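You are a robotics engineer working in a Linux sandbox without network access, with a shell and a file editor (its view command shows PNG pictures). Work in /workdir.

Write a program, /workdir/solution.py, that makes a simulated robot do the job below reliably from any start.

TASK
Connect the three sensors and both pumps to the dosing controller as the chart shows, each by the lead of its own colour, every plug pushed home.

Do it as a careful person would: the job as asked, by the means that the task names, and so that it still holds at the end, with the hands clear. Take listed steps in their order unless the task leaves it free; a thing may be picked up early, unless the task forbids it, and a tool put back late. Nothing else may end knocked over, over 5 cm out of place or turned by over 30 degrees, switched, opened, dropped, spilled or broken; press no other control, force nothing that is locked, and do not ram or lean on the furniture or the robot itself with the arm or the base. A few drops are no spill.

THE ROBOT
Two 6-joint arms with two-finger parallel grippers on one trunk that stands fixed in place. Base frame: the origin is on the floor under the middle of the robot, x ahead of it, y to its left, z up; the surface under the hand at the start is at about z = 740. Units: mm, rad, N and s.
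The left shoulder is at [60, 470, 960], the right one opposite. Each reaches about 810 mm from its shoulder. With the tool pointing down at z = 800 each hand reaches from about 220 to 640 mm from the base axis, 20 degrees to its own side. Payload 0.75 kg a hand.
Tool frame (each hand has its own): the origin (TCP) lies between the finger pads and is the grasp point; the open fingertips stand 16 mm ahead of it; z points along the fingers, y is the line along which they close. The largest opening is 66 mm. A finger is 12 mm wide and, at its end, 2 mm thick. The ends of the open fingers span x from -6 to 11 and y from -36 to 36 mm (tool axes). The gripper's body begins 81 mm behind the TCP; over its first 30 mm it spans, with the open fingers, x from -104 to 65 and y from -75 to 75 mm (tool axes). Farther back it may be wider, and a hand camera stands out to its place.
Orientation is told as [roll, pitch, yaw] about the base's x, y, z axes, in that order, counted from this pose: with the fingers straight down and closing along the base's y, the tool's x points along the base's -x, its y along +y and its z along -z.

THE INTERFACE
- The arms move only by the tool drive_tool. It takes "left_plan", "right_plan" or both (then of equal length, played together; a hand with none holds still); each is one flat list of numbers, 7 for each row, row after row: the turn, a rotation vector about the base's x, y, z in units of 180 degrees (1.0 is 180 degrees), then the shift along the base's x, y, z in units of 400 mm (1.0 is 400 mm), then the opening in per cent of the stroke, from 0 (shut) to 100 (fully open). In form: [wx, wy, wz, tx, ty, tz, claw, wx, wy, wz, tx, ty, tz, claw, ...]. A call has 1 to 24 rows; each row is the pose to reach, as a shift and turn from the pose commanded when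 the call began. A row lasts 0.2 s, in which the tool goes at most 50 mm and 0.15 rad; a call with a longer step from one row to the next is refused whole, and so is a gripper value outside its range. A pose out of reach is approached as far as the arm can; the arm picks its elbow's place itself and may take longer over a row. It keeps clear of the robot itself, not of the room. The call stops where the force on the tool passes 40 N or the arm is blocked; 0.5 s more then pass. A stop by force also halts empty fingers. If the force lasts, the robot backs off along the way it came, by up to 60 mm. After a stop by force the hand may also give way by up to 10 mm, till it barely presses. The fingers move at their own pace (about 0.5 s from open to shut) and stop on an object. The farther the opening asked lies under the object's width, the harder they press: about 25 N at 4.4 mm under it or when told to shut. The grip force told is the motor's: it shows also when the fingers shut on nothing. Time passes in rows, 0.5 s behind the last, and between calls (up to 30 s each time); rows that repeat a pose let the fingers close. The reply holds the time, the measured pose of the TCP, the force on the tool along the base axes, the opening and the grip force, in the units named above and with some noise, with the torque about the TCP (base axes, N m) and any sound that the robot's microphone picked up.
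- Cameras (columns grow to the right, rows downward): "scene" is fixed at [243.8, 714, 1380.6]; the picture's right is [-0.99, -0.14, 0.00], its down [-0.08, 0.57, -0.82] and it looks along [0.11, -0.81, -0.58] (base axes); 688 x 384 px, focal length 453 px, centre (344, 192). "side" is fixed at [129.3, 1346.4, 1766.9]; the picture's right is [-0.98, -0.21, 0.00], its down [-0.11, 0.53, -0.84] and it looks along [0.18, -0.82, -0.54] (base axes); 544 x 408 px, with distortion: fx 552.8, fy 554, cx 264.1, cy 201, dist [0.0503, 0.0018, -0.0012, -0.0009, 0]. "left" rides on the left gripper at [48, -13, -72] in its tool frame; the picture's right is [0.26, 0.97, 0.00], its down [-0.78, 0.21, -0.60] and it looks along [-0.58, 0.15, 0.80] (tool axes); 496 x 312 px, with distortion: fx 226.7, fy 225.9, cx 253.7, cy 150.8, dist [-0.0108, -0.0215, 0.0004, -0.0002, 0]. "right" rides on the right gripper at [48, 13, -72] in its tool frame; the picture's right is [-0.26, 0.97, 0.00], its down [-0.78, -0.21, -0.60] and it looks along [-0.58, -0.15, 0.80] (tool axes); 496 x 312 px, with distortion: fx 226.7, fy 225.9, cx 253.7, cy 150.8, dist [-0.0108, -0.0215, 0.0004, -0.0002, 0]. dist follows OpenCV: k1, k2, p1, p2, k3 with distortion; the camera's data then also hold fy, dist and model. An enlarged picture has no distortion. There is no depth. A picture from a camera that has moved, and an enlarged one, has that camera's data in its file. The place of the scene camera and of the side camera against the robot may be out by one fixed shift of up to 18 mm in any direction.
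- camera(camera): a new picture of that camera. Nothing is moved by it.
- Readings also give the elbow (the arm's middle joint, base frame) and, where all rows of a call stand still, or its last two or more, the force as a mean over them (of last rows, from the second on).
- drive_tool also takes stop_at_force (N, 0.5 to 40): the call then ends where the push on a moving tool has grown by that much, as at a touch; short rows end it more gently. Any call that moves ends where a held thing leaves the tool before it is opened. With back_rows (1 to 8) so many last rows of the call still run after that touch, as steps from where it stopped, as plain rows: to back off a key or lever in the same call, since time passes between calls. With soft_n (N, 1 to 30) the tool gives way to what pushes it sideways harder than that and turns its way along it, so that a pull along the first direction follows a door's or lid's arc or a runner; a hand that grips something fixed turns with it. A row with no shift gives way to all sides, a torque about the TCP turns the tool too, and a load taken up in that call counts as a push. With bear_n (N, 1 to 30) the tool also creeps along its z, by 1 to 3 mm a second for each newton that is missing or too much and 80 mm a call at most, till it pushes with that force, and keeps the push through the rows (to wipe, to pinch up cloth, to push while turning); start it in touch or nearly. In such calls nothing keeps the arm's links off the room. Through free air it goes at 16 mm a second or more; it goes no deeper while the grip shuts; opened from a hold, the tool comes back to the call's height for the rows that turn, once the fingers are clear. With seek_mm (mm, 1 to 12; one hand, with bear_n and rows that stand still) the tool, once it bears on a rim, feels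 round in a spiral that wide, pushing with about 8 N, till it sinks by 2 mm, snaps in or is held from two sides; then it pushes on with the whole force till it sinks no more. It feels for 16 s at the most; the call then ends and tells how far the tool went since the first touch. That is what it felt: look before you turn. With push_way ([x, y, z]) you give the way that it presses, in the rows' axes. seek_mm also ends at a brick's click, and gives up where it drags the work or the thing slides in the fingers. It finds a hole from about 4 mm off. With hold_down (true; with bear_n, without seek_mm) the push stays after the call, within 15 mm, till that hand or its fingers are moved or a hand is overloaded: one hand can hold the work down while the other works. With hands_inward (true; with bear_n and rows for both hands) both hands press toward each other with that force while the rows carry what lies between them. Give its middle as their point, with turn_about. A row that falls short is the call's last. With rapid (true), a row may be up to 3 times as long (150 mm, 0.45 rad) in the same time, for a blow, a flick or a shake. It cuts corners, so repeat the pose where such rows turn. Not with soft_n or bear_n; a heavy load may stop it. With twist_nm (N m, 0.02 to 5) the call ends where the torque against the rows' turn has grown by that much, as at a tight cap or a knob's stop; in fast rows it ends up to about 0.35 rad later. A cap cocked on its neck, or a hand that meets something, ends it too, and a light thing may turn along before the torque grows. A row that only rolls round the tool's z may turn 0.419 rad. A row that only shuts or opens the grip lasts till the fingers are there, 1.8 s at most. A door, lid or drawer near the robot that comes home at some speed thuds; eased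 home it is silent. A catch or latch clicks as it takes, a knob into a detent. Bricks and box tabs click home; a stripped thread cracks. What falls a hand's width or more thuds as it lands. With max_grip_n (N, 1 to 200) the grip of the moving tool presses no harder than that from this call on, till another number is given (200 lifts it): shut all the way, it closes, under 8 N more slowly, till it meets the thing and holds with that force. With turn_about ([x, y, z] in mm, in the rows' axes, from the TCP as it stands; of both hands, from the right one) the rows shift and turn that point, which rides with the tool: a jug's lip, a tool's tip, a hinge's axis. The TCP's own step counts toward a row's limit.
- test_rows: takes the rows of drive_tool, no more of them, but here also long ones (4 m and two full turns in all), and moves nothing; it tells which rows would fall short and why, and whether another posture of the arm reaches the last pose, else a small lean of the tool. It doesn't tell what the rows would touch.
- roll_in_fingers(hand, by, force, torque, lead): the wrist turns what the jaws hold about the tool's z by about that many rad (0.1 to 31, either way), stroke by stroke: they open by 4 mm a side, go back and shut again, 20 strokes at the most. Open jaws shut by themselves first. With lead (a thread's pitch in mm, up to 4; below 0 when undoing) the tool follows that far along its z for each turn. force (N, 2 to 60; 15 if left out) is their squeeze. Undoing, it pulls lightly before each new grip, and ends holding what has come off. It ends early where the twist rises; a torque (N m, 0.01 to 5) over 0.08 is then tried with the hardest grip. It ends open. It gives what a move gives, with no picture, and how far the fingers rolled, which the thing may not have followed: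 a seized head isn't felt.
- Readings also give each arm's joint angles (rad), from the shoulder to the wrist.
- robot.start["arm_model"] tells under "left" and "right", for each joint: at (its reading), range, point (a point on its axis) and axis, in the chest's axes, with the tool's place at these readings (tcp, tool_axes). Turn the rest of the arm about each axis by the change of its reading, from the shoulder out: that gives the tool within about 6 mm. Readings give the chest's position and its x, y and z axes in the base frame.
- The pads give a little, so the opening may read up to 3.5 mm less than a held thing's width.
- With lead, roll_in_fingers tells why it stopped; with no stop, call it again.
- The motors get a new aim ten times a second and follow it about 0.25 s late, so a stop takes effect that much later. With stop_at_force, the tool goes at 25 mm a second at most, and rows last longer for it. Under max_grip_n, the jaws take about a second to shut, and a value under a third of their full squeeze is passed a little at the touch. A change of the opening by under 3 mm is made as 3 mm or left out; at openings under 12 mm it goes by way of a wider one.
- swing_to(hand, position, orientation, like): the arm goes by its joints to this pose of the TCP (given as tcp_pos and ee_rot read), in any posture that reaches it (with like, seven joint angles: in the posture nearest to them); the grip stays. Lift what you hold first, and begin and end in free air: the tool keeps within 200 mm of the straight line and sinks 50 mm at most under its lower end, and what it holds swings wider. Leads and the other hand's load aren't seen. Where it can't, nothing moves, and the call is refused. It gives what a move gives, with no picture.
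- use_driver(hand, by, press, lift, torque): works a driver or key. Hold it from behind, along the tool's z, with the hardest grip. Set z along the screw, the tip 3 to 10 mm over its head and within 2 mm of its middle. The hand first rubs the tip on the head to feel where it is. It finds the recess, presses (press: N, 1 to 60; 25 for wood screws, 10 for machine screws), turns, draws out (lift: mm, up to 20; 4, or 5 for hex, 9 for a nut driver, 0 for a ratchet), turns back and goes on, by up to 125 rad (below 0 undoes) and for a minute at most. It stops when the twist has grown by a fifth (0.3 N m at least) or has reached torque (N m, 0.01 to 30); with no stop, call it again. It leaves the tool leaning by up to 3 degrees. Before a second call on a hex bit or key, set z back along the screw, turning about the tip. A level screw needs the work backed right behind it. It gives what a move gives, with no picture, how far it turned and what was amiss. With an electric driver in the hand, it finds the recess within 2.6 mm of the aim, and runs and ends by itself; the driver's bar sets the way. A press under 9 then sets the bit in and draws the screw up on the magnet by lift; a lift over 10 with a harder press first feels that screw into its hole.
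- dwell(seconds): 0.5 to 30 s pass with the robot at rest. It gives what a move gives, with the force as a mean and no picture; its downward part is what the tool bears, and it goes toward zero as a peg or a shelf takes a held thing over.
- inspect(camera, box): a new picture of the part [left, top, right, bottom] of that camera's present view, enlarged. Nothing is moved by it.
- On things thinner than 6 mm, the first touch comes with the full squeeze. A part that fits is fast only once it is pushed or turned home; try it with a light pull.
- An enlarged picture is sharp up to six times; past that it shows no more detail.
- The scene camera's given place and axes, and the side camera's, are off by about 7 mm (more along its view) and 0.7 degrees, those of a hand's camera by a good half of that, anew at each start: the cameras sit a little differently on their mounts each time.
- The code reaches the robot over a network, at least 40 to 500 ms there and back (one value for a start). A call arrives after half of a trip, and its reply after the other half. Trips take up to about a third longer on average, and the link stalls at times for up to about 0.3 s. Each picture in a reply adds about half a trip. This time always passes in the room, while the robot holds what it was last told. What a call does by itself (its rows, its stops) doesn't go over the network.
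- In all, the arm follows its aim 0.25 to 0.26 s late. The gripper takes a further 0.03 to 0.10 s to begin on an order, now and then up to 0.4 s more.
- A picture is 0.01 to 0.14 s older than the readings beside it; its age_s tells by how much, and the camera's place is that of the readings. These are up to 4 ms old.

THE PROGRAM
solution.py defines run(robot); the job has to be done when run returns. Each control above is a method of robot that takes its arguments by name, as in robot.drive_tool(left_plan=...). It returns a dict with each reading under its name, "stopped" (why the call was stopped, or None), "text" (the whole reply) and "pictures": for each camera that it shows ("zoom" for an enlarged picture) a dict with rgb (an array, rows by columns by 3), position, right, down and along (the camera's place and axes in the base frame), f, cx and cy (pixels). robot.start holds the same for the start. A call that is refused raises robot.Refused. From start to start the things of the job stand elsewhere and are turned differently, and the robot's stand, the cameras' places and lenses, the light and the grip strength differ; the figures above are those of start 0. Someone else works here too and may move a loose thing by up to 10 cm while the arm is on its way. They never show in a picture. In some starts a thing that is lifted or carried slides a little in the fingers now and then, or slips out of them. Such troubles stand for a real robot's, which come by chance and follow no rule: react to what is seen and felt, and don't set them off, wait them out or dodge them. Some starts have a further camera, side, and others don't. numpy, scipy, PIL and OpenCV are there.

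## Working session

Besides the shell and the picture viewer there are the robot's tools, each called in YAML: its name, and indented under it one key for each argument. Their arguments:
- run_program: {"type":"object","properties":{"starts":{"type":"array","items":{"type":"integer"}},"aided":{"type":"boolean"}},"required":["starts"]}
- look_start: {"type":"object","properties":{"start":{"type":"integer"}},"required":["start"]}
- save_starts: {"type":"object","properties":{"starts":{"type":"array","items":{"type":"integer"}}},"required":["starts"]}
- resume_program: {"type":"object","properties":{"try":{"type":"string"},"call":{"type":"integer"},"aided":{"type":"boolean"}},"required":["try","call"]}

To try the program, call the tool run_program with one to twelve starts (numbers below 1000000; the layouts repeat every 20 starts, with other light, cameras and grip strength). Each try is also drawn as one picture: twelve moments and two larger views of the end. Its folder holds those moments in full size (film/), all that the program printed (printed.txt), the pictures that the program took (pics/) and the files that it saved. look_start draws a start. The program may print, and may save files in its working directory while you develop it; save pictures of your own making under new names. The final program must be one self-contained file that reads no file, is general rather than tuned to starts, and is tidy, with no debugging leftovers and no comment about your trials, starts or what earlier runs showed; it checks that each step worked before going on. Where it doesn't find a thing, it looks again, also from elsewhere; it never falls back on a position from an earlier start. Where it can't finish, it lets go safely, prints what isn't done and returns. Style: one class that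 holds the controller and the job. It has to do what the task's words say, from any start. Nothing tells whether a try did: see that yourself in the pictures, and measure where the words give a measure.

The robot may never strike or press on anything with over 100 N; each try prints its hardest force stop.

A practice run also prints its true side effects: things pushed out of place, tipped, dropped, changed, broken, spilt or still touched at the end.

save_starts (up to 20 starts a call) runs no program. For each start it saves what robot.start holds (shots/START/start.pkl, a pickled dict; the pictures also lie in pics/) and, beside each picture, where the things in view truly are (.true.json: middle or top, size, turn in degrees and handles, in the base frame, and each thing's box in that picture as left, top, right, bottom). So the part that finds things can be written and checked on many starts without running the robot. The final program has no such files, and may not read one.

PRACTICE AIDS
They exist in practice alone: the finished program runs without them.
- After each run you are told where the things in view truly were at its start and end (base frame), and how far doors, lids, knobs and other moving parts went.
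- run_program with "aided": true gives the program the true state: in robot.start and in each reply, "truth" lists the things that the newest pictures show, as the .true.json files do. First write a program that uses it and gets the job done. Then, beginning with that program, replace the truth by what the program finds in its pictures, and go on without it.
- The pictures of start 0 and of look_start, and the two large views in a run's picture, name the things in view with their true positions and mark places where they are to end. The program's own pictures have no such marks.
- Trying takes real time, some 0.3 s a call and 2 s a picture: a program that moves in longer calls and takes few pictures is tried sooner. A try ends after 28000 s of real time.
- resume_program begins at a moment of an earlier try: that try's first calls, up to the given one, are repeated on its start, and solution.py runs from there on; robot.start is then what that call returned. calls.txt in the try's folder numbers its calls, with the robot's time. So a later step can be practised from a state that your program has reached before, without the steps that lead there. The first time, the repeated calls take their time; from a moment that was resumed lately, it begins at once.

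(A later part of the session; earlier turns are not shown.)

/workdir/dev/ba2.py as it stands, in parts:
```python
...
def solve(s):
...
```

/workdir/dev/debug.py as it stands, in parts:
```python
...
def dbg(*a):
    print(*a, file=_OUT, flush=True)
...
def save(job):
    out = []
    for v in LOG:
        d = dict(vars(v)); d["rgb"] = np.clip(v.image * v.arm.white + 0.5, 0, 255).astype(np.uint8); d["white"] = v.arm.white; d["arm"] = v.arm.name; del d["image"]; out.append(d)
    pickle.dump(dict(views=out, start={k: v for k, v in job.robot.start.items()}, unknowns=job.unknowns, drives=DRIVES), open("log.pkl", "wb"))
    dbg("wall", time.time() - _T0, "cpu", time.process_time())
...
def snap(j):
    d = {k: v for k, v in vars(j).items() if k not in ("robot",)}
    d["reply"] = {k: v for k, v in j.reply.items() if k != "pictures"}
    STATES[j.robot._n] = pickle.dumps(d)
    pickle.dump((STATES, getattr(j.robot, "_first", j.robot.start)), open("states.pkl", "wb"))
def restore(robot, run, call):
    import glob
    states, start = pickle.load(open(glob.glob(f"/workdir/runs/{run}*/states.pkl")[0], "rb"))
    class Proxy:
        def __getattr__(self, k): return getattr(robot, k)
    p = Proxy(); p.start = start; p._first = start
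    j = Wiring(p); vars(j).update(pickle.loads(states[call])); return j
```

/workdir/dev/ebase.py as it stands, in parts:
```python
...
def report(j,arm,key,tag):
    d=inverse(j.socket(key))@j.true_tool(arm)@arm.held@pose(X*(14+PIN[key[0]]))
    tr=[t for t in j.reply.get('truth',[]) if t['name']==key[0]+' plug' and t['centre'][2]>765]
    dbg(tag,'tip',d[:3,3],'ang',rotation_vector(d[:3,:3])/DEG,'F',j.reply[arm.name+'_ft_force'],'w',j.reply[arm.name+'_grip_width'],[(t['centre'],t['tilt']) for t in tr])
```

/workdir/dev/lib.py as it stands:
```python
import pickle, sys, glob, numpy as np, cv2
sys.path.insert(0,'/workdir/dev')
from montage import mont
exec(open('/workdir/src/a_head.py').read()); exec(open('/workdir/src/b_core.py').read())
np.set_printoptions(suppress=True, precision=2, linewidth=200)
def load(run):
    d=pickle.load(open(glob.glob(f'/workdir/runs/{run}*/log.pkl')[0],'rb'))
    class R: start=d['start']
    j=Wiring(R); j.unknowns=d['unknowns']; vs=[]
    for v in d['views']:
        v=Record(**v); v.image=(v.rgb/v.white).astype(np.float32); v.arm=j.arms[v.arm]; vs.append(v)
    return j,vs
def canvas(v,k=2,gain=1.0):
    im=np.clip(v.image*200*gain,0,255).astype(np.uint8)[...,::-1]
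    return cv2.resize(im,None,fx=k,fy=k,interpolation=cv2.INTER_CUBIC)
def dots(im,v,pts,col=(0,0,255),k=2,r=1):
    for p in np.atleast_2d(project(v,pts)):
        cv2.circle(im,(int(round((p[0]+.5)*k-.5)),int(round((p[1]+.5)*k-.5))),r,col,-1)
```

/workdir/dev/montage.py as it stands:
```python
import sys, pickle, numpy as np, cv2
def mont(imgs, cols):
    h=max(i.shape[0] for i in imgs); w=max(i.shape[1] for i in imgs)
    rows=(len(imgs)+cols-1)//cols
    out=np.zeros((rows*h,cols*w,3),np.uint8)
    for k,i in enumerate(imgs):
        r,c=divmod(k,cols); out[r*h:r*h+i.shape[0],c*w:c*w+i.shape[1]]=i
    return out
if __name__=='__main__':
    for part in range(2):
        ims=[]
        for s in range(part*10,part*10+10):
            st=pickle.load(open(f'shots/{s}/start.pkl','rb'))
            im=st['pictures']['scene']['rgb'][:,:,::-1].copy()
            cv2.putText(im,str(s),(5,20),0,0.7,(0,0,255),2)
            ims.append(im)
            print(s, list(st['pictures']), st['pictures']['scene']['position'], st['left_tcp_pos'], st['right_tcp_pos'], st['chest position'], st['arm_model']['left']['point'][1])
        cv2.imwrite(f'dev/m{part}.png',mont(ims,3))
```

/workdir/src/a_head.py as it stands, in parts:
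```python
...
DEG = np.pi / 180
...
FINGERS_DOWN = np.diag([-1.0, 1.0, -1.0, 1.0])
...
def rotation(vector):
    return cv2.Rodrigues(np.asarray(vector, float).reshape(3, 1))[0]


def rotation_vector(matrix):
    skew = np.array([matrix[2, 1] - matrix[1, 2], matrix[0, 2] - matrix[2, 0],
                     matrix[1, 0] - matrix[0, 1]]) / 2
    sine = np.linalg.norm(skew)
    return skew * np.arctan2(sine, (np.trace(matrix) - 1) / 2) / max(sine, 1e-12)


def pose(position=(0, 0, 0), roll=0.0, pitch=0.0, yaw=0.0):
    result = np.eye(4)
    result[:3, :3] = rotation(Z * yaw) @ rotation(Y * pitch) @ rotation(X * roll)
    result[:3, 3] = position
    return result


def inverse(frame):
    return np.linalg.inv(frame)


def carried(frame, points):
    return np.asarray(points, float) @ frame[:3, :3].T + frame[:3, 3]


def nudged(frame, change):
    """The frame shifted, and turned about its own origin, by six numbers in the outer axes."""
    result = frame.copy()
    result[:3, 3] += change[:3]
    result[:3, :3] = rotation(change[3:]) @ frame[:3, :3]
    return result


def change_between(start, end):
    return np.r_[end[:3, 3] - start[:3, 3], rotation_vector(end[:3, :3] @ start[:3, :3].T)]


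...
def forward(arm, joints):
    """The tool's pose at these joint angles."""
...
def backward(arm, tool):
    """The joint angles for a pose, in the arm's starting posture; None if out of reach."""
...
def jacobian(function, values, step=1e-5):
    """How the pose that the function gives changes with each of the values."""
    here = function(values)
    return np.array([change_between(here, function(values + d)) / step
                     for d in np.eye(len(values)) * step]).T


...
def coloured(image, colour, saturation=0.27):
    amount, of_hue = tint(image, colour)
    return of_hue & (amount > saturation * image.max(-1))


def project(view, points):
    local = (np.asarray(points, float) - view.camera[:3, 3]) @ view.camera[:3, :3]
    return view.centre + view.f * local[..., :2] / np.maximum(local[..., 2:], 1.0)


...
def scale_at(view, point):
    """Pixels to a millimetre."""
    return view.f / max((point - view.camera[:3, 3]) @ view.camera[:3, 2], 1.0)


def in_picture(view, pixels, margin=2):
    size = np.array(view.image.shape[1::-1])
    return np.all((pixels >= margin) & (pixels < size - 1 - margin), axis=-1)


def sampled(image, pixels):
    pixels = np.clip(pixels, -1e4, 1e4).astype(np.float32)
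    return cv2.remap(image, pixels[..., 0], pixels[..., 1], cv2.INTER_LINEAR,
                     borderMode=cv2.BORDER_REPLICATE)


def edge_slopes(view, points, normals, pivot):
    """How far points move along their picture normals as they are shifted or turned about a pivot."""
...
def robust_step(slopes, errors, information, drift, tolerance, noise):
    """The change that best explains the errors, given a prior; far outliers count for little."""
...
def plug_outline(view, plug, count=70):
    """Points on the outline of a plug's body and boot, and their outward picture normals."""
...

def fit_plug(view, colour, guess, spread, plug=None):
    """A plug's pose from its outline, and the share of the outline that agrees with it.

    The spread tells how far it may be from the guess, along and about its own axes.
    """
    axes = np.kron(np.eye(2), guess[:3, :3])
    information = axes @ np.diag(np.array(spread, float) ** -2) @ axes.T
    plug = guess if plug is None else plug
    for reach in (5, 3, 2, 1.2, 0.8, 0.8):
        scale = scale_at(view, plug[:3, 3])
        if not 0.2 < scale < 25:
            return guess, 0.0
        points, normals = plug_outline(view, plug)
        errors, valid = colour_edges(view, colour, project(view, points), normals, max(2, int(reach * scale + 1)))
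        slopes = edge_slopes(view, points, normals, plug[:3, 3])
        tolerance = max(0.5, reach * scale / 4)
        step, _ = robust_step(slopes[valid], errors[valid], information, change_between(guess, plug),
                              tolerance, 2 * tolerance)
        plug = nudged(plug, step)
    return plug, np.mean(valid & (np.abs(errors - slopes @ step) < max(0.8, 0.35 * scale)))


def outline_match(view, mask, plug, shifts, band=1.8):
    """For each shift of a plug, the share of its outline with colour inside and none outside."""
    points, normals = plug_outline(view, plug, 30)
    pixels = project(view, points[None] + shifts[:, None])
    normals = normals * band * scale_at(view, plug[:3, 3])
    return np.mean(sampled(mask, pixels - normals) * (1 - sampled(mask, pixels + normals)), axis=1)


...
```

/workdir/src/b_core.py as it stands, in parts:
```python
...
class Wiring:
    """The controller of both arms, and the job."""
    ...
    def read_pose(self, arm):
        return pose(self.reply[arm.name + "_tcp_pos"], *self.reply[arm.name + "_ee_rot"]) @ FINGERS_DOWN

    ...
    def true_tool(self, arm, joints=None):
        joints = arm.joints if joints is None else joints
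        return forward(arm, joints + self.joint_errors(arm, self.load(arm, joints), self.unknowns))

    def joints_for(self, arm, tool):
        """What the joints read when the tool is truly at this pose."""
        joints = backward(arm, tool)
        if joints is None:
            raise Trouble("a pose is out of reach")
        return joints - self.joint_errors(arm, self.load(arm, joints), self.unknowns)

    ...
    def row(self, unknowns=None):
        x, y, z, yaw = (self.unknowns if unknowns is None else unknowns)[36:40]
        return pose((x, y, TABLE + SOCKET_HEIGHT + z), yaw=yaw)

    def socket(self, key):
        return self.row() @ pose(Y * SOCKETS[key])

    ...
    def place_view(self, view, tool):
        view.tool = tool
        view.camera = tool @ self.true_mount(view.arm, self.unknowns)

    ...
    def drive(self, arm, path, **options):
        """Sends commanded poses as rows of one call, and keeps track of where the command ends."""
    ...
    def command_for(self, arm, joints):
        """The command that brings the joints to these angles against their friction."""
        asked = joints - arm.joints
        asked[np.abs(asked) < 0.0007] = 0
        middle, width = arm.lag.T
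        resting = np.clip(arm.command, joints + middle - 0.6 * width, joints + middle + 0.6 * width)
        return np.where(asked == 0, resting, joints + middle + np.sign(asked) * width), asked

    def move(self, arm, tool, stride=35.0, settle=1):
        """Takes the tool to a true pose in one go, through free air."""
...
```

```bash
cd /workdir; cat > /tmp/t.py <<'EOF'
exec(open('/workdir/dev/lib.py').read())
from scipy.optimize import least_squares
def fit(arm,j,data,tag,show=False):
    def lagof(x):
        out=[]
        for C,q,tau,ld in data:
            T=C.copy(); T[:3,3]+=x[:3]; T[:3,:3]=C[:3,:3]@rotation(x[3:6]*.01); out.append(backward(arm,T)-q)
        return np.array(out)
    tau=np.array([d[2] for d in data]); ld=np.array([d[3] for d in data])
    def res(x): return ((lagof(x)*1000+tau*x[6:12]-ld*np.r_[0,x[12:14],0,0,0])).ravel()
    r=least_squares(res,np.r_[np.zeros(6),5,5,5,20,20,50,0,0],loss='soft_l1',f_scale=2)
    print(tag,'off',r.x[:6].round(1),'1/K',r.x[6:12].round(1),'sag',r.x[12:].round(1),'rms',r.fun.reshape(-1,6).std(0).round(1))
    if show:
        for l,t,f in zip(lagof(r.x),tau,r.fun.reshape(-1,6)): print((l*1000).round(1),(-t).round(2),f.round(1))
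def item(j,arm,h,C,q,r):
    J=jacobian(lambda x:forward(arm,x),q); F=np.array(r.get(h+'_mean force',r[h+'_ft_force']))
    return C,q,J[:3].T@F/1000+J[3:].T@r[h+'_torque'],j.load(arm,q)
for S in (0,1,6):
    log=pickle.load(open(f'/workdir/runs/005_start{S}/log.pkl','rb'))
    class R: start=pickle.load(open(f'/workdir/shots/{S}/start.pkl','rb'))
    j=Wiring(R)
    for h,arm in j.arms.items():
        A=[];prev=None
        for t,r,c in log[1:]:
            if t!='go' or r['stopped']: continue
            if prev is not None and np.allclose(prev,c[h][0]): continue
            prev=c[h][0]; j.reply=r
            C=pose(c[h][0]); C[:3,:3]=c[h][1]; qc=backward(arm,C); q=backward(arm,j.read_pose(arm))
            if qc is None or q is None: continue
            A.append(item(j,arm,h,C,q,r))
        fit(arm,j,A,f'{S}{h}')
j,vs=load('008'); d=pickle.load(open(glob.glob('/workdir/runs/008*/log.pkl')[0],'rb')); arm=j.arms['left']
fit(arm,j,[item(j,arm,'left',forward(arm,r['command']),r['joints'],r['reply']) for r in d['drives'] if r['arm']=='left' and r['call']<47],'008',True)
EOF
python3 /tmp/t.py | cut -c1-230
```

```text
0left off [-1.1  1.9  7.6  1.4 -1.4 -0.3] 1/K [  3.  -23.2   2.3   6.3  -0.2   4.6] sag [-43.3  -1.9] rms [ 3.3 17.2  4.2  2.9  5.6  6. ]
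0right off [-1.2 -0.8  8.6 -2.2 -0.9 -0.1] 1/K [  0.6 -29.6   2.5  -0.1  -0.3  23.4] sag [-42.5 -10.7] rms [ 5.1 14.3  8.   6.7  8.2  9.8]
1left off [-1.8  1.1  4.2  1.  -1.3  0.1] 1/K [  1.  -11.7   1.3   0.8  -0.1   5.1] sag [-24.7  -2.3] rms [ 2.7 17.1  2.8  1.8  4.1  3. ]
1right off [-1.3 -1.6  9.8 -1.9 -0.9 -0. ] 1/K [ 1.3  4.7  1.9  4.2 -0.8 -0.2] sag [-7.9  0.8] rms [ 4.3 16.5  4.4  4.3  5.6  6.6]
6left off [-0.5  0.8  8.2  1.1 -2.1  0.2] 1/K [   1.8  -21.1    1.7   15.2   -0.8 -165.5] sag [-41.5  -1.9] rms [ 2.6 16.5  4.9  5.6  4.3  4.2]
6right off [-1.6 -2.  10.8 -2.  -1.1 -0.1] 1/K [  1.6 -15.9   1.6   4.6   0.7  -9.8] sag [-38.9  -4. ] rms [ 4.8 15.3  4.6  4.6  5.   6.4]
008 off [ 0.5 -2.1  5.5  1.6 -1.3 -0.2] 1/K [ 2.3  2.1  2.1 11.5  0.4 -8.6] sag [  6.1 -36.8] rms [ 3.3 12.6  5.3  5.1  8.3  6.5]
[ -1.    7.1  -2.5   1.7 -19.8  -0.7] [-0.33  1.61  2.49 -0.13  0.58 -0.  ] [ -0.2  -0.5  11.6   3.3 -20.   -0.8]
[ -3.5  19.5 -42.2   0.3  12.4  -0.6] [ 0.23 -1.12 -4.37  0.02 -2.32  0.03] [ -4.   16.6 -12.6   0.   13.2  -0.3]
[ -2.5   4.8 -29.4  -3.2  -1.2  -4.5] [ 0.84 -0.21 -2.97 -0.33 -2.3  -0.01] [-4.4 -0.8 -2.3  0.6 -0.4 -4.6]
[ -1.1 -25.8  -9.4  -5.3   6.2   3.6] [-1.23 -0.66  3.37  0.26  2.86 -0.02] [  1.6 -29.2  -0.8  -8.2   5.2   3.4]
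[ -1.  -18.5 -30.    6.3   0.7  -7.2] [-0.31 -1.97 -2.33 -0.05 -1.1   0.04] [ -0.3 -19.9  -5.2   6.8   1.1  -6.9]
[  5.9   6.6 -13.3  -2.3   6.6   3.4] [ 0.29  2.28  2.14  0.45  0.05 -0.03] [ 5.3 -3.7  0.7 -7.4  6.5  3.2]
[  0.8 -30.4 -21.7   3.5   2.6  -0.1] [-0.43 -3.22 -1.9  -0.08  0.38 -0.02] [  1.8 -29.3   3.9   4.4   2.5  -0.3]
[ -1.9   7.2 -29.4   4.7   0.7  -7.2] [-0.69 -0.1  -3.35  0.1  -2.51  0.02] [-0.4  1.1 -0.6  3.5  1.7 -7. ]
[  4.8   3.  -10.3  -2.7  -4.7  -0.1] [ 0.62  3.13  2.57 -0.02  0.7   0.02] [ 3.4 -9.8  4.4 -2.5 -5.   0. ]
[  2.2   5.6 -28.1   7.7  -6.7 -10.1] [-0.57 -0.83 -4.43  0.18 -2.86  0.02] [  3.5   1.    1.1   5.6  -5.7 -10. ]
[ -1.6   6.1 -27.4  -1.3  -4.7  -2.6] [-0.58 -0.29 -3.8  -0.02 -2.59 -0.08] [-0.3  0.4  0.5 -1.1 -3.7 -3.3]
[  0.3   8.1 -26.6   8.4  -1.7  -5.2] [ 0.19  0.35 -2.37  0.21 -1.69  0.04] [-0.2  1.1 -2.1  6.  -1.1 -4.9]
[  1.6   7.7 -22.2  -9.9   7.2  15.3] [-1.05  1.47 -0.25 -0.11 -0.37  0.03] [ 4.  -1.7 -2.4 -8.6  7.3 15.6]
[  1.4   7.7 -22.    1.    7.2   5.9] [-0.49  1.17 -0.96  0.12 -0.72  0.13] [ 2.5 -1.1 -0.5 -0.4  7.5  7. ]
[  4.9 -36.6 -23.8   3.8  -3.6   5.8] [ 0.17 -3.58 -2.33  0.19 -0.36 -0.  ] [  4.6 -35.5   1.8   1.6  -3.5   5.8]
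[  8.  -30.9 -11.3 -11.6  -1.   20. ] [-0.67 -0.44  3.73  0.14  2.1  -0.05] [  9.5 -35.4  -0.6 -13.2  -1.8  19.6]
[  4.6  14.6 -37.8  -2.3   6.8   6.2] [ 0.19  0.   -3.51 -0.29 -2.09 -0.01] [  4.2   9.1 -12.6   1.    7.5   6.1]
[  2.9  11.3 -36.4   6.4  15.   -5.1] [ 0.07 -0.47 -3.89 -0.33 -1.88 -0.01] [  2.8   6.8 -10.3  10.2  15.7  -5.3]
[ -1.4   9.3 -30.1   4.5   7.2 -10.3] [ 0.21 -0.66 -4.05 -0.28 -1.99  0.04] [ -1.9   5.   -3.3   7.7   7.9 -10. ]
[ -0.2   5.5 -26.8   0.8   4.6  -6.9] [ 0.25 -1.07 -4.28 -0.29 -2.04  0.02] [-0.7  2.1  0.6  4.1  5.3 -6.7]
[  2.    2.3 -21.3  -1.3   0.7   6.4] [ 0.24 -0.7  -3.87 -0.36 -1.98 -0.03] [ 1.5 -2.   5.5  2.9  1.4  6.1]
[ -0.    5.4 -26.8   3.6   2.    0.9] [ 0.59 -0.62 -3.75 -0.24 -2.1  -0.02] [-1.4  0.9 -0.2  6.3  2.7  0.8]
[ -0.1   2.3 -21.3  -3.3  -0.4   0.6] [ 0.31 -0.67 -3.76 -0.23 -1.9   0.02] [-0.7 -2.2  5.4 -0.7  0.3  0.7]
[ -1.4   5.  -27.1  -6.3   3.4   3. ] [ 0.07 -0.61 -4.26 -0.41 -2.28 -0.06] [-1.5  0.4  0.7 -1.6  4.2  2.5]
[ -1.1   6.3 -26.5  -8.2  -1.3   2.2] [-0.12 -0.64 -5.22 -0.59 -2.75 -0.08] [-0.8  1.7  3.5 -1.4 -0.3  1.6]
[ -2.5   6.1 -28.5  -6.9   1.4   1.4] [-0.66  0.06 -3.82 -0.5  -2.07 -0.01] [-1.   0.1 -1.4 -1.2  2.2  1.3]
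[ -3.9   9.5 -33.1  -4.2  -0.9  -2.7] [-0.53  0.07 -6.11 -0.61 -3.5  -0.05] [-2.7  3.4 -1.1  2.8  0.4 -3.1]
[ -6.1  11.  -35.6 -12.9  -4.8  -1.5] [-1.13  0.03 -6.92 -0.97 -3.88 -0.17] [-3.5  5.  -1.8 -1.8 -3.4 -3. ]
[ -5.6   5.8 -27.9  -9.8 -16.1   1.6] [-0.87 -0.31 -7.11 -0.8  -4.2  -0.06] [ -3.6   0.5   6.4  -0.7 -14.6   1. ]
[ -8.8   7.6 -29.4 -13.  -25.8   1. ] [-1.18  0.34 -8.73 -0.98 -5.61 -0.08] [ -6.1   0.9   8.4  -1.7 -23.7   0.3]
```

```bash
cd /workdir; cat > dev/e7.py <<'EOF'
def run(robot):
    j=restore(robot,'008',33)
    try:
        L=j.arms['left']; key=('green','device')
        def at(x,y=0,z=0): return j.socket(key)@pose((x-28,y-.6,z-.6))@inverse(L.held)
        def push(x,y=0,z=0,**k):
            c,_=j.command_for(L,j.joints_for(L,at(x,y,z))); ok=j.drive(L,[forward(L,c)]*3,**k); report(j,L,key,f'  push{x}'); return ok
        for y,z in ((0,1.2),(0,-1.2),(0,2.0),(0,-2.0),(1.5,0),(-2,0)):
            dbg('OFFSET',y,z)
            j.move(L,at(-16,y,z))
            for x in (-9,-5,-2): j.move(L,at(x,y,z))
            report(j,L,key,'before')
            for x in (1,4,7): push(x,y,z)
            j.move(L,at(-3,y,z))
        dbg('SEEK')
        j.move(L,at(-16,0,-3))
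        for x in (-9,-5,-2): j.move(L,at(x,0,-3))
        report(j,L,key,'before')
        j.drive(L,[forward(L,L.command)]*2,bear_n=18,seek_mm=5,push_way=[1,0,0]); report(j,L,key,'seek')
        snap(j)
    finally: save(j)
EOF
cat src/a_head.py src/b_core.py dev/debug.py dev/ebase.py dev/e7.py > solution.py
```

```text
(no output)
```

resume_program:
  try: "008_start0"
  call: 33
  aided: true

```text
start 0: the program ran to its end; ended at 139 s after 53 calls; force stops 1, the hardest at 40 N; side effects: dc green lead a is still touched; picture: runs/009_start0/film.png
truly, at the start (base frame, mm): blue lead middle [322.0, 122.0, 744.0]; blue plug middle [255.0, -3.0, 747.0], turned 136.0 degrees; blue plug middle [294.0, -11.0, 747.0], turned -164.0 degrees; yellow lead middle [344.0, 140.0, 745.0]; yellow plug middle [347.0, 0.0, 747.0], turned -61.0 degrees; yellow plug middle [385.0, 7.0, 747.0], turned -67.0 degrees; green lead middle [400.0, 178.0, 745.0]; green plug middle [438.0, 44.0, 747.0], turned 14.0 degrees; green plug middle [477.0, 61.0, 747.0], turned 26.0 degrees; purple lead middle [377.0, -227.0, 743.0]; purple plug middle [314.0, -103.0, 747.0], turned 117.0 degrees; purple plug middle [353.0, -94.0, 747.0], turned -50.0 degrees; red lead middle [438.0, -288.0, 744.0]; red plug middle [439.0, -151.0, 747.0], turned -129.0 degrees; red plug middle [478.0, -157.0, 747.0], turned 177.0 degrees
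truly, at the end (base frame, mm): blue lead middle [320.0, 123.0, 744.0]; blue plug middle [255.0, -3.0, 747.0], turned 164.0 degrees; blue plug middle [294.0, -11.0, 747.0], turned 166.0 degrees; yellow lead middle [341.0, 140.0, 745.0]; yellow plug middle [347.0, 0.0, 747.0], turned -80.0 degrees; yellow plug middle [384.0, 8.0, 747.0], turned -68.0 degrees; green lead middle [402.0, 199.0, 749.0]; green plug middle [504.0, 196.0, 779.0], turned -50.0 degrees; green plug middle [476.0, 62.0, 747.0], turned 50.0 degrees; purple lead middle [377.0, -227.0, 743.0]; purple plug middle [314.0, -103.0, 747.0], turned 117.0 degrees; purple plug middle [353.0, -94.0, 747.0], turned -50.0 degrees; red lead middle [438.0, -288.0, 744.0]; red plug middle [439.0, -151.0, 747.0], turned -129.0 degrees; red plug middle [478.0, -157.0, 747.0], turned 177.0 degrees; lead chart middle [777.0, -103.0, 873.0], turned -99.0 degrees
```

```bash
cd /workdir; grep -v "  move" runs/009*/dbg.txt | tail -60 | cut -c1-360
```

```text
OFFSET 0 1.2
before tip [-2.3  0.2  0.6] ang [ 0.2 -0.1 -0.1] F [-11.7, 7.1, 3.3] w 12.9 [([501.0, 200.0, 786.0], 90)]
  push1 tip [ 1.5 -0.7  0.6] ang [-0.3  0.1 -0.2] F [-11.8, 7.2, 1.7] w 12.9 [([505.0, 199.0, 786.0], 90)]
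  push4 tip [ 3.8 -0.6 -0.8] ang [-0.1  0.2  0.1] F [-13.9, 9.2, 1.8] w 12.9 [([507.0, 199.0, 785.0], 90)]
  push7 tip [ 5.2 -0.7 -0.8] ang [ 0.1  0.4 -0.2] F [-12.4, 5.8, 4.4] w 12.9 [([508.0, 199.0, 785.0], 90)]
OFFSET 0 -1.2
before tip [ 0.4 -1.5 -1. ] ang [-0.4 -0.2  0.3] F [-8.7, 4.8, 4.0] w 12.9 [([504.0, 198.0, 785.0], 90)]
  push1 tip [-0.  -0.7 -1.3] ang [-0.1 -0.1 -0.1] F [-7.9, 5.1, 2.9] w 12.9 [([504.0, 198.0, 784.0], 90)]
  push4 tip [ 1.4 -0.4 -1.9] ang [ 0.1  0.  -0.1] F [-12.7, 7.8, 3.5] w 12.9 [([505.0, 199.0, 784.0], 90)]
  push7 tip [ 1.6 -0.4 -2. ] ang [0.2 0.4 0.1] F [-20.8, 10.3, 7.3] w 12.9 [([505.0, 199.0, 784.0], 89)]
OFFSET 0 2.0
before tip [-2.6 -1.4  0.7] ang [-0.  -0.   0.1] F [-10.8, 8.0, 1.8] w 12.9 [([501.0, 198.0, 786.0], 90)]
  push1 tip [ 0.9 -1.   1. ] ang [ 0.   0.2 -0.5] F [-9.7, 6.3, 2.1] w 12.9 [([504.0, 198.0, 787.0], 90)]
  push4 tip [ 1.7 -0.7  0.2] ang [ 0.2  0.3 -0.3] F [-13.7, 7.9, 2.1] w 12.9 [([505.0, 199.0, 786.0], 90)]
  push7 tip [ 4.4 -0.5 -0.6] ang [0.4 0.3 0.1] F [-15.8, 9.6, 3.5] w 12.9 [([508.0, 199.0, 785.0], 90)]
OFFSET 0 -2.0
before tip [-1.6 -1.1 -2. ] ang [-0.4 -0.   0. ] F [-11.0, 7.2, 1.8] w 12.9 [([502.0, 198.0, 784.0], 90)]
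  push1 tip [ 0.8 -0.9 -3.4] ang [ 0.3  0.  -0.1] F [-10.2, 6.7, 4.0] w 12.9 [([504.0, 198.0, 782.0], 90)]
  push4 tip [ 0.7 -2.  -5.4] ang [ 0.3  0.4 -0.1] F [-13.4, 6.8, 5.0] w 12.9 [([504.0, 197.0, 780.0], 90)]
  push7 tip [ 1.  -3.1 -7. ] ang [0.1 0.5 0. ] F [-18.8, 10.0, 3.9] w 12.9 [([504.0, 196.0, 779.0], 89)]
OFFSET 1.5 0
before tip [-1.   0.5  0.1] ang [-0.1  0.  -0.2] F [-6.1, 4.7, 2.8] w 12.9 [([502.0, 200.0, 786.0], 90)]
  push1 tip [ 0.3  1.7 -1.1] ang [ 0.1 -0.3  0.2] F [-9.8, 7.8, 2.3] w 12.9 [([504.0, 201.0, 784.0], 90)]
  push4 tip [ 2.   0.1 -1.4] ang [-0.  -0.1  0.2] F [-12.0, 7.3, 3.3] w 12.9 [([505.0, 199.0, 784.0], 90)]
  push7 tip [ 2.3 -0.3 -1.3] ang [0.2 0.5 0.4] F [-20.5, 10.8, 7.0] w 12.9 [([505.0, 199.0, 785.0], 89)]
OFFSET -2 0
before tip [-2.4 -3.4 -0.7] ang [-0.1 -0.1  0.1] F [-11.4, 6.5, 2.0] w 12.9 [([501.0, 196.0, 785.0], 90)]
  push1 tip [ 0.8 -2.4 -1.1] ang [-0.1  0.   0.1] F [-11.8, 7.9, 2.0] w 12.9 [([504.0, 197.0, 785.0], 90)]
  push4 tip [ 0.9 -2.3 -1.7] ang [0.1 0.4 0.3] F [-17.0, 10.1, 5.4] w 12.9 [([504.0, 197.0, 784.0], 90)]
  push7 tip [ 1.1 -2.9 -2.4] ang [-0.3  0.8  0.5] F [-24.9, 12.4, 8.8] w 12.9 [([504.0, 196.0, 784.0], 90)]
SEEK
before tip [-1.2 -0.8 -3.8] ang [0.1 0.  0. ] F [-10.9, 8.1, 3.0] w 12.9 [([502.0, 198.0, 782.0], 92)]
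  !! c54 t139.1 ['the left tool went since the first touch: [0.7, -1.6, -1.1]', 'stopped in row 2 (left hand): the force on the tool passed its limit at 40 N (the readings are from after the stop); the commanded pose is now the measured one']
seek tip [ 1.1 -3.7 -8.1] ang [0.8 3.  0.2] F [-3.3, 0.8, -0.8] w 12.9 [([504.0, 196.0, 779.0], 90)]
wall 245.6086986064911 cpu 0.631753473
```

```bash
cd /workdir; cat > /tmp/t.py <<'EOF'
exec(open('/workdir/dev/lib.py').read())
from scipy.optimize import least_squares
j,vs=load('008'); arm=j.arms['left']
D=[r for r in pickle.load(open(glob.glob('/workdir/runs/008*/log.pkl')[0],'rb'))['drives'] if r['arm']=='left' and r['call']<47]
D+=pickle.load(open(glob.glob('/workdir/runs/009*/log.pkl')[0],'rb'))['drives'][:-1]
data=[]
for r in D:
    J=jacobian(lambda x:forward(arm,x),r['joints']); J[:3]/=1000; rp=r['reply']
    data.append((forward(arm,r['command']),r['joints'],J,np.array(rp['left_ft_force']),np.array(rp['left_torque']),j.load(arm,r['joints'])))
def lagof(x):
    out=[]
    for C,q,*_ in data:
        T=C.copy(); T[:3,3]+=x[:3]; T[:3,:3]=C[:3,:3]@rotation(x[3:6]*.01); out.append(backward(arm,T)-q)
    return np.array(out)
for mode in ('pos','pos3','full'):
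    def res(x):
        out=[]
        for l,(C,q,J,F,T,ld) in zip(lagof(x),data):
            tau=-(l*x[6:12]*100)+ld*np.r_[0,x[12:14],0,0,0]+np.r_[x[14:17],0,0,0]
            if mode=='pos': f=np.linalg.pinv(J[:3].T)@tau
            elif mode=='pos3': f=np.linalg.solve(J[:3,:3].T,tau[:3])
            else: f=np.linalg.solve(J.T,tau)[:3]
            out.append(f-F)
        return np.r_[np.ravel(out),(x[:6]-[0,0,6,1.5,-1.3,0])*.1,x[14:]*.1]
    r=least_squares(res,np.r_[0,0,6,1.5,-1.3,0,1.5,2,2,.3,.6,.1,0,0,0,0,0],loss='soft_l1')
    print(mode,r.x.round(2),r.fun[:-9].reshape(-1,3).std(0))
EOF
python3 /tmp/t.py | cut -c1-230
```

```text
pos [  8.59   0.87  -7.56  -0.1   -3.63   4.     1.02   0.58   3.34  -0.06   1.35 840.59  -7.01  52.59  -0.24   9.84 -35.62] [2.91 2.52 1.78]
pos3 [  13.01   -6.17   -3.82    0.17   -1.97   -0.01    0.14    0.5     2.   -218.6    50.71   42.96    9.58   37.58   -0.11   -5.91  -33.43] [3.79 2.59 2.36]
full [12.74 -3.58  8.52  0.41 -1.16 -2.46  0.03  1.18  1.08 -0.45  0.13  0.23 -6.96  1.47  0.57  8.14 -9.14] [3.2  2.31 1.54]
```

```bash
cd /workdir; cat > /tmp/t.py <<'EOF'
exec(open('/workdir/dev/lib.py').read())
j,vs=load('008'); arm=j.arms['left']
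D=[r for r in pickle.load(open(glob.glob('/workdir/runs/008*/log.pkl')[0],'rb'))['drives'] if r['arm']=='left']
q=[r for r in D if r['call']==42][0]['joints']
held=inverse(pose((-1.5+2.5*.93-3.75,0,12.1),pitch=-22*DEG)@FINGERS_DOWN)
J=jacobian(lambda x:forward(arm,x)@held@pose(X*28),q); J[:3]/=1000
for K in ((150,250,230,45,80,20),(130,400,400,45,80,20),(130,800,800,45,80,20),(43,265,227,10,37,10),(130,130,130,45,80,20)):
    C=J@np.diag(1/np.array(K))@J.T
    c=C[:3,0]; k=np.linalg.inv(C[:3,:3])[:,0]
    print(K,'free dir',c/c[0],'N/mm',1e-3/c[0],'constr',k/1000,'rot/mm deg',(C[3:,:3]@k)/1000/DEG)
# observed joint changes while sliding (run 009, offset 0,-2) and while constrained
D9=pickle.load(open(glob.glob('/workdir/runs/009*/log.pkl')[0],'rb'))['drives']
for a,b in ((29,31),(45,47),(13,15)):
    A,B=D9[a-0],D9[b-0]; print(a,b,((B['command']-B['joints'])-(A['command']-A['joints']))*1000,np.array(B['reply']['left_ft_force'])-A['reply']['left_ft_force'], (forward(arm,B['command'])-forward(arm,A['command']))[:3,3])
print((J[:3].T@[1,0,0]))
for r in D9[28:31]+D9[44:47]: print(r['call'],(r['joints']*1000).round(1),(r['command']*1000).round(1))
EOF
python3 /tmp/t.py | cut -c1-230
```

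```text
(150, 250, 230, 45, 80, 20) free dir [1.   0.26 0.69] N/mm 0.7216303042149326 constr [ 1.58 -0.53 -1.05] rot/mm deg [-0.05 -0.14 -0.06]
(130, 400, 400, 45, 80, 20) free dir [1.   0.51 0.52] N/mm 0.8029756662852452 constr [ 1.89 -0.73 -1.37] rot/mm deg [-0.07 -0.16 -0.07]
(130, 800, 800, 45, 80, 20) free dir [1.   0.68 0.39] N/mm 0.9126519502579344 constr [ 2.34 -0.95 -2.01] rot/mm deg [-0.08 -0.17 -0.09]
(43, 265, 227, 10, 37, 10) free dir [1.   0.77 0.4 ] N/mm 0.2898848124961389 constr [ 0.92 -0.41 -0.78] rot/mm deg [-0.04 -0.17 -0.11]
(130, 130, 130, 45, 80, 20) free dir [1.   0.11 0.85] N/mm 0.535609593928539 constr [ 1.17 -0.36 -0.7 ] rot/mm deg [-0.05 -0.12 -0.03]
29 31 [  5.01 -39.86  18.47   6.32  -2.94  -2.09] [ 26.  -15.5 -10.6] [-7.19 -2.87 16.12]
45 47 [ 12.88 -40.18  21.72  -7.94  -2.86  21.48] [ 29.1 -18.6 -11.9] [-7.29 -2.47 16.61]
13 15 [ 11.09 -42.21  24.67 -13.52 -18.05  21.06] [ 25.4 -16.2  -8.5] [-7.75 -2.94 14.96]
[-0.27 -0.15 -0.31 -0.09 -0.13  0.  ]
30 [ 625.1  623.6 1630.  -364.5  618.7  877.8] [ 627.3  641.1 1602.3 -371.9  634.2  882.4]
31 [ 625.7  630.5 1622.4 -356.4  623.3  871.6] [ 623.4  647.3 1590.2 -364.4  634.2  873.6]
32 [ 625.6  635.9 1617.2 -349.3  622.7  868.7] [ 619.5  653.6 1577.9 -359.7  638.2  865. ]
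46 [ 625.9  619.6 1628.  -356.1  620.5  875.2] [ 622.6  637.5 1593.3 -357.7  641.5  870. ]
47 [ 625.8  624.1 1618.9 -349.1  632.4  871.3] [ 618.7  643.7 1581.1 -353.1  645.8  861.3]
48 [ 623.   626.6 1613.5 -332.   634.8  859. ] [ 614.9  650.  1568.7 -348.5  634.8  852.7]
```

```bash
cd /workdir; cat > /tmp/t.py <<'EOF'
exec(open('/workdir/dev/lib.py').read())
j,vs=load('008'); ims=[]
held=inverse(vs[8].tool)@vs[8].plug; S=j.socket(('green','device'))
for n in (8,11,12,13):
    v=vs[n]; P=v.tool@held
    im=canvas(v,3,1.7); pts,_=plug_outline(v,P,120); dots(im,v,pts,k=3,r=2); dots(im,v,carried(P,[[28,0,0],[26,1.7,0],[26,-1.7,0]]),(255,0,255),k=3,r=2)
    if n>8:
        a=np.linspace(0,6.28,40); dots(im,v,carried(S,np.c_[0*a,np.cos(a),np.sin(a)]*10.2),(255,0,0),k=3,r=2); dots(im,v,carried(S,np.c_[0*a,np.cos(a),np.sin(a)][::4]*2.3),(255,255,0),k=3,r=2)
    ims.append(im[:,480:1000])
    for sp in ((3,.5,.7,.01,.015,.01),(3,2,2,.03,.1,.03)):
        p,q=fit_plug(v,'green',P,sp); d=inverse(P)@p; print(n,round(q,2),d[:3,3],rotation_vector(d[:3,:3])/DEG,'tip',carried(d,X*28)-X*28)
cv2.imwrite('/workdir/dev/m.png',np.hstack(ims))
EOF
python3 /tmp/t.py | cut -c1-230
```

```text
8 0.65 [-0.02  0.12 -0.01] [-0.09 -0.14  0.65] tip [-0.02  0.44  0.06]
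8 0.71 [ 0.87  0.44 -0.77] [-0.01 -1.85  1.18] tip [0.85 1.01 0.14]
11 0.66 [-0.02  0.19  0.3 ] [-0.01 -0.21  0.27] tip [-0.02  0.32  0.41]
11 0.66 [0.31 0.35 0.04] [ 0.14 -0.99  0.57] tip [0.3  0.62 0.52]
12 0.59 [-0.32  0.08  0.45] [-0.01 -0.28  0.11] tip [-0.32  0.13  0.58]
12 0.61 [-0.58  0.02  0.63] [-0.16 -0.37 -0.08] tip [-0.58 -0.02  0.81]
13 0.51 [-0.46  0.14  0.49] [-0.   -0.35  0.19] tip [-0.46  0.23  0.67]
13 0.54 [-0.81  0.    0.77] [-0.21 -0.71  0.01] tip [-0.82  0.01  1.12]
```

View /workdir/dev/m.png

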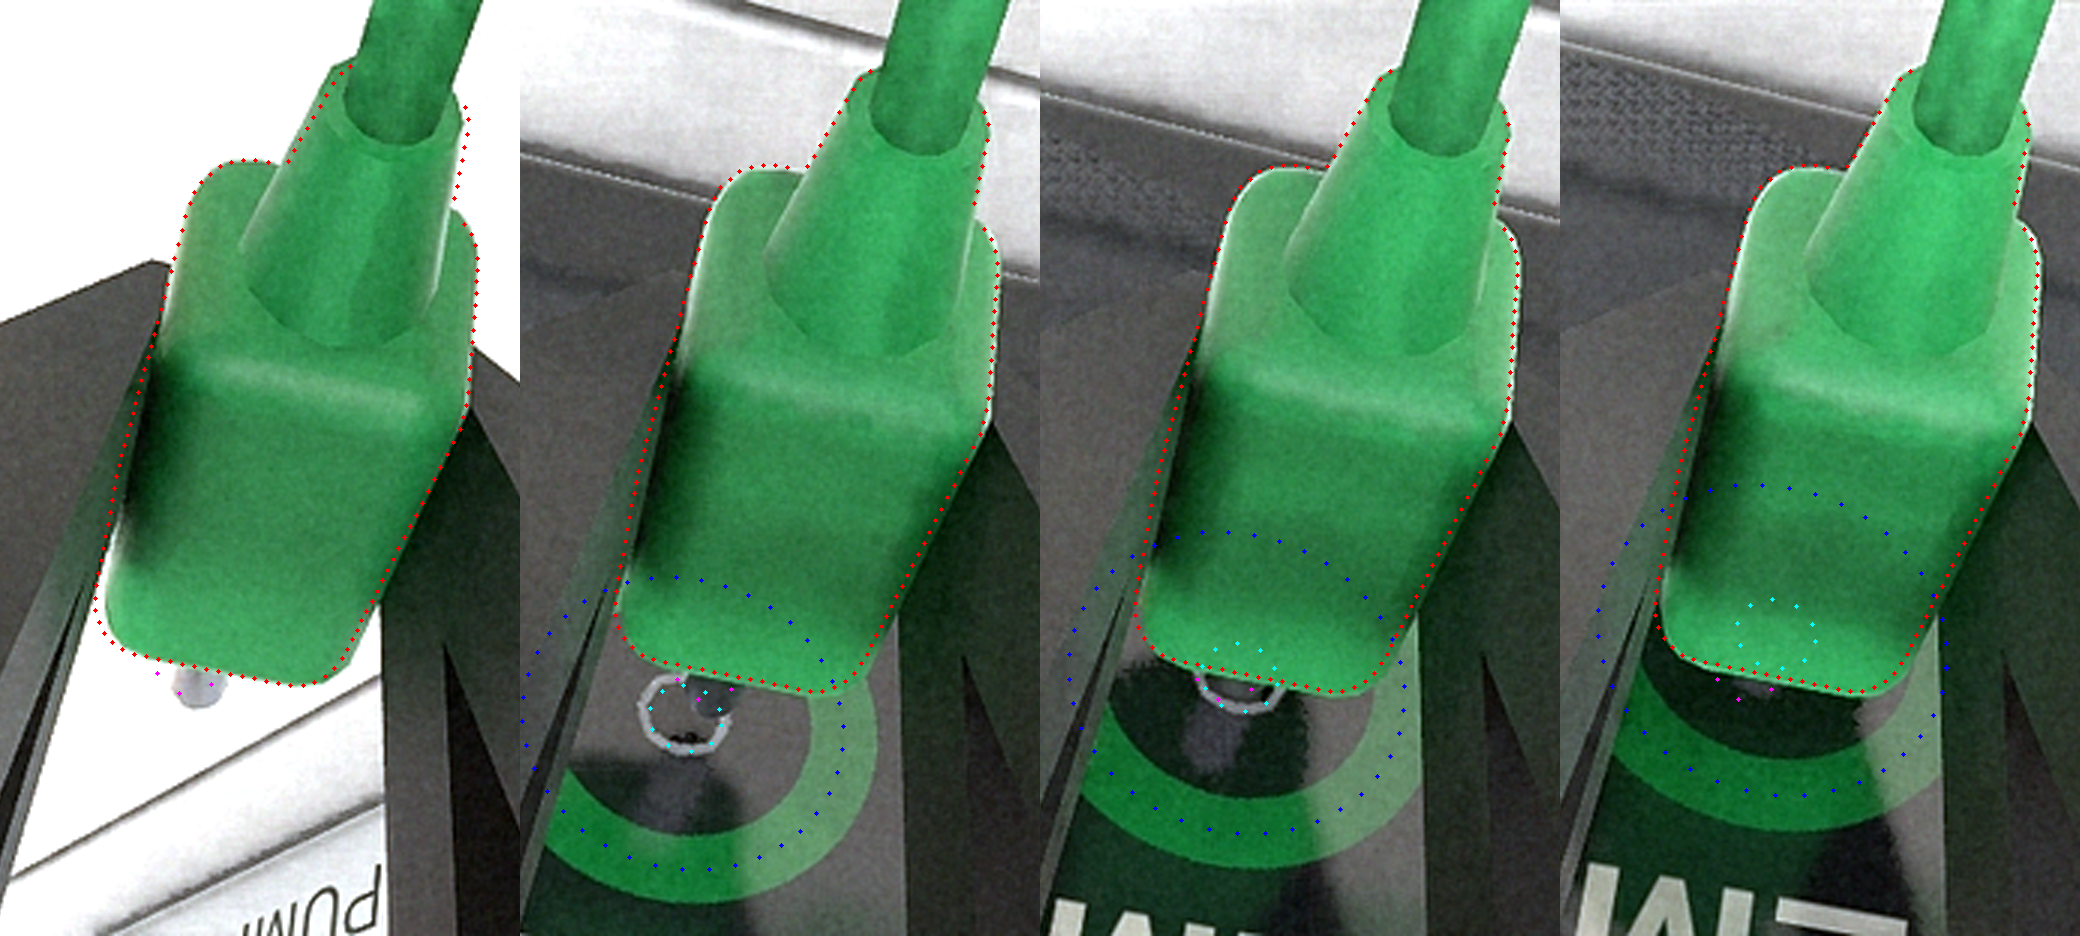

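```bash
cd /workdir; python3 - <<'EOF'
s=open('/workdir/src/a_head.py').read()
a=s.index('def fit_plug('); b=s.index('def outline_match(')
new='''def sharp_edges(view, colour, pixels, normals, reach):
    """How far along each normal the sharpest edge lies, and whether it has the colour inside it."""
    offsets = np.arange(-2 * reach - 3, 2 * reach + 4) / 2
    lines = pixels[:, None] + normals[:, None] * offsets[None, :, None]
    along = (normals[:, ::-1] * [1, -1])[:, None]
    profiles = np.mean([sampled(view.image, lines + along * shift) for shift in (-1, 0, 1)], axis=0)
    levels = np.sqrt(profiles)
    change = np.linalg.norm(levels[:, 4:] - levels[:, :-4], axis=2)
    peak = np.argmax(change[:, 1:-1] * np.exp(-0.5 * (offsets[3:-3] / reach) ** 2), axis=1) + 1
    rows = np.arange(len(pixels))
    before, top, after = (change[rows, peak + shift] for shift in (-1, 0, 1))
    found = offsets[peak + 2] + np.clip((after - before) / np.maximum(4 * top - 2 * (before + after), 1e-6), -1, 1) / 2
    edges = pixels + normals * found[:, None]
    inside = coloured(sampled(view.image, (edges - 4 * normals)[None])[0], colour)
    return found, inside & (top > 0.06) & in_picture(view, edges)


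def fit_plug(view, colour, guess, spread, plug=None):
    """A plug's pose from its outline, and the share of the outline that agrees with it.

    The spread tells how far it may be from the guess, along and about its own axes.
    """
    axes = np.kron(np.eye(2), guess[:3, :3])
    information = axes @ np.diag(np.array(spread, float) ** -2) @ axes.T
    plug = guess if plug is None else plug
    for reach in (5, 3, 2, 1.2, 0.8, 0.6, 0.4):
        scale = scale_at(view, plug[:3, 3])
        if not 0.2 < scale < 25:
            return guess, 0.0
        points, normals = plug_outline(view, plug)
        edges = sharp_edges if reach < 1.5 and scale > 3 else colour_edges
        errors, valid = edges(view, colour, project(view, points), normals, max(2, int(reach * scale + 1)))
        slopes = edge_slopes(view, points, normals, plug[:3, 3])
        tolerance = max(0.5, reach * scale / 4)
        step, _ = robust_step(slopes[valid], errors[valid], information, change_between(guess, plug),
                              tolerance, 2 * tolerance)
        plug = nudged(plug, step)
    return plug, np.mean(valid & (np.abs(errors - slopes @ step) < max(0.8, 0.2 * scale)))


'''
open('/workdir/src/a_head.py','w').write(s[:a]+new+s[b:])
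EOF
cat > /tmp/t.py <<'EOF'
exec(open('/workdir/dev/lib.py').read())
ims=[]
for run,ns in (('008',(8,10,11,12,13,14)),('006',(8,10,11,12,13,14))):
  j,vs=load(run)
  held=inverse(pose((-1.5+2.5*.93-3.75,0,12.1),pitch=-22*DEG)@FINGERS_DOWN); S=j.socket(('green','device'))
  for n in ns:
    v=vs[n]; P=v.tool@held
    for sp in ((3,1,1,.02,.02,.03),(4,1.5,4,.02,.15,.03)):
        p,q=fit_plug(v,'green',P,sp); d=inverse(P)@p; print(run,n,round(q,2),d[:3,3],rotation_vector(d[:3,:3])/DEG,'tip',carried(d,X*28)-X*28,'socket',carried(inverse(S)@p,X*28))
    if (run,n) in (('008',8),('008',11),('008',13),('006',13)):
        im=canvas(v,3,1.7); pts,_=plug_outline(v,p,120); dots(im,v,pts,k=3,r=2); dots(im,v,carried(p,[[28,0,0],[26,1.7,0],[26,-1.7,0]]),(255,0,255),k=3,r=2); ims.append(im[:,480:1000])
cv2.imwrite('/workdir/dev/m.png',np.hstack(ims))
EOF
python3 /tmp/t.py | cut -c1-230
```

```text
008 8 0.89 [-0.43  0.19 -0.03] [-0.13 -0.39  1.78] tip [-0.44  1.05  0.16] socket [ -77.63 -174.93    9.75]
008 8 0.9 [-0.25  0.22 -0.18] [-0.27 -0.84  1.73] tip [-0.27  1.07  0.22] socket [ -77.54 -175.09    9.81]
008 10 0.91 [-0.33  0.25  0.23] [ 0.23 -0.8   1.23] tip [-0.34  0.85  0.63] socket [-4.63  1.02 -0.24]
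008 10 0.88 [ 0.02  0.32 -0.07] [-0.01 -1.67  1.09] tip [0.   0.86 0.74] socket [-4.29  1.02 -0.13]
008 11 0.89 [-0.43  0.24  0.29] [ 0.28 -0.65  1.2 ] tip [-0.44  0.82  0.61] socket [-2.47  1.06  0.35]
008 11 0.87 [-0.21  0.29  0.1 ] [ 0.17 -1.22  1.15] tip [-0.22  0.85  0.7 ] socket [-2.26  1.09  0.44]
008 12 0.94 [-0.71  0.18  0.41] [ 0.13 -0.73  1.12] tip [-0.72  0.73  0.76] socket [ 4.26  0.04 -0.02]
008 12 0.96 [-0.49  0.22  0.24] [ 0.01 -1.24  1.02] tip [-0.5   0.72  0.84] socket [4.48 0.03 0.06]
008 13 0.96 [-0.82  0.16  0.49] [ 0.2  -0.78  1.  ] tip [-0.82  0.65  0.87] socket [ 9.91  0.04 -0.19]
008 13 0.96 [-0.57  0.21  0.28] [ 0.03 -1.43  0.87] tip [-0.58  0.64  0.97] socket [10.16  0.02 -0.1 ]
008 14 0.83 [-1.63  0.05  1.14] [ 0.36 -1.65  1.46] tip [-1.65  0.76  1.95] socket [13.58  0.15 -0.69]
008 14 0.91 [-1.09  0.15  0.61] [-0.11 -3.62  1.08] tip [-1.15  0.68  2.38] socket [14.09  0.07 -0.27]
006 8 0.91 [-1.39  0.07  0.52] [ 0.9  -1.36  1.08] tip [-1.41  0.6   1.19] socket [ -78.29 -175.16   10.42]
006 8 0.93 [-1.01  0.15  0.18] [ 0.6  -2.59  0.89] tip [-1.04  0.58  1.45] socket [ -78.15 -175.51   10.66]
006 10 0.87 [-1.18  0.13  0.65] [ 0.36 -0.87  0.97] tip [-1.19  0.6   1.07] socket [-36.04  -1.52  34.68]
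006 10 0.89 [-0.82  0.17  0.52] [ 0.32 -2.81  0.68] tip [-0.86  0.49  1.89] socket [-35.67  -1.61  35.48]
006 11 0.89 [-1.14  0.12  0.68] [ 0.43 -1.13  0.89] tip [-1.15  0.56  1.24] socket [-6.11  1.49 -2.38]
006 11 0.93 [-0.73  0.21  0.34] [ 0.18 -2.26  0.71] tip [-0.75  0.56  1.44] socket [-5.69  1.5  -2.21]
006 12 0.9 [-1.16  0.11  0.71] [ 0.47 -1.01  0.87] tip [-1.17  0.54  1.21] socket [-0.51  2.13 -3.47]
006 12 0.94 [-0.74  0.18  0.43] [ 0.16 -2.29  0.65] tip [-0.77  0.49  1.55] socket [-0.07  2.11 -3.18]
006 13 0.91 [-1.01  0.15  0.68] [ 0.51 -0.99  0.96] tip [-1.02  0.61  1.17] socket [ 1.57  0.07 -6.58]
006 13 0.97 [-0.68  0.22  0.36] [ 0.09 -2.64  0.76] tip [-0.71  0.59  1.65] socket [ 1.93  0.06 -6.13]
006 14 0.77 [-1.62  0.08  0.98] [ 0.22 -1.22  1.87] tip [-1.64  0.99  1.58] socket [  0.96  -2.28 -11.37]
006 14 0.9 [-1.    0.23  0.4 ] [-0.43 -3.89  1.46] tip [-1.07  0.95  2.29] socket [  1.61  -2.29 -10.73]
```

```bash
cd /workdir; cat > /tmp/t.py <<'EOF'
exec(open('/workdir/dev/lib.py').read())
j,vs=load('008'); ims=[]
for n in (4,3,2,5):
    v=vs[n]; v.unknowns=j.unknowns; j.place_view(v,j.true_tool(v.arm,v.joints)); im=canvas(v,2,1.3); R=j.row()
    for y in (315,252,189,-220,-315):
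        for x,c in ((0,(0,0,255)),(20,(255,0,255))):
            dots(im,v,carried(R,[[x,y,h] for h in (45,55,65,75,85,95)]),c,r=2)
    dots(im,v,carried(R,[[0,y,75] for y in range(-140,130,10)]),(0,255,255),r=1)
    ims.append(im)
cv2.imwrite('/workdir/dev/m.png',mont(ims,2))
EOF
python3 /tmp/t.py
```

```text
(no output)
```

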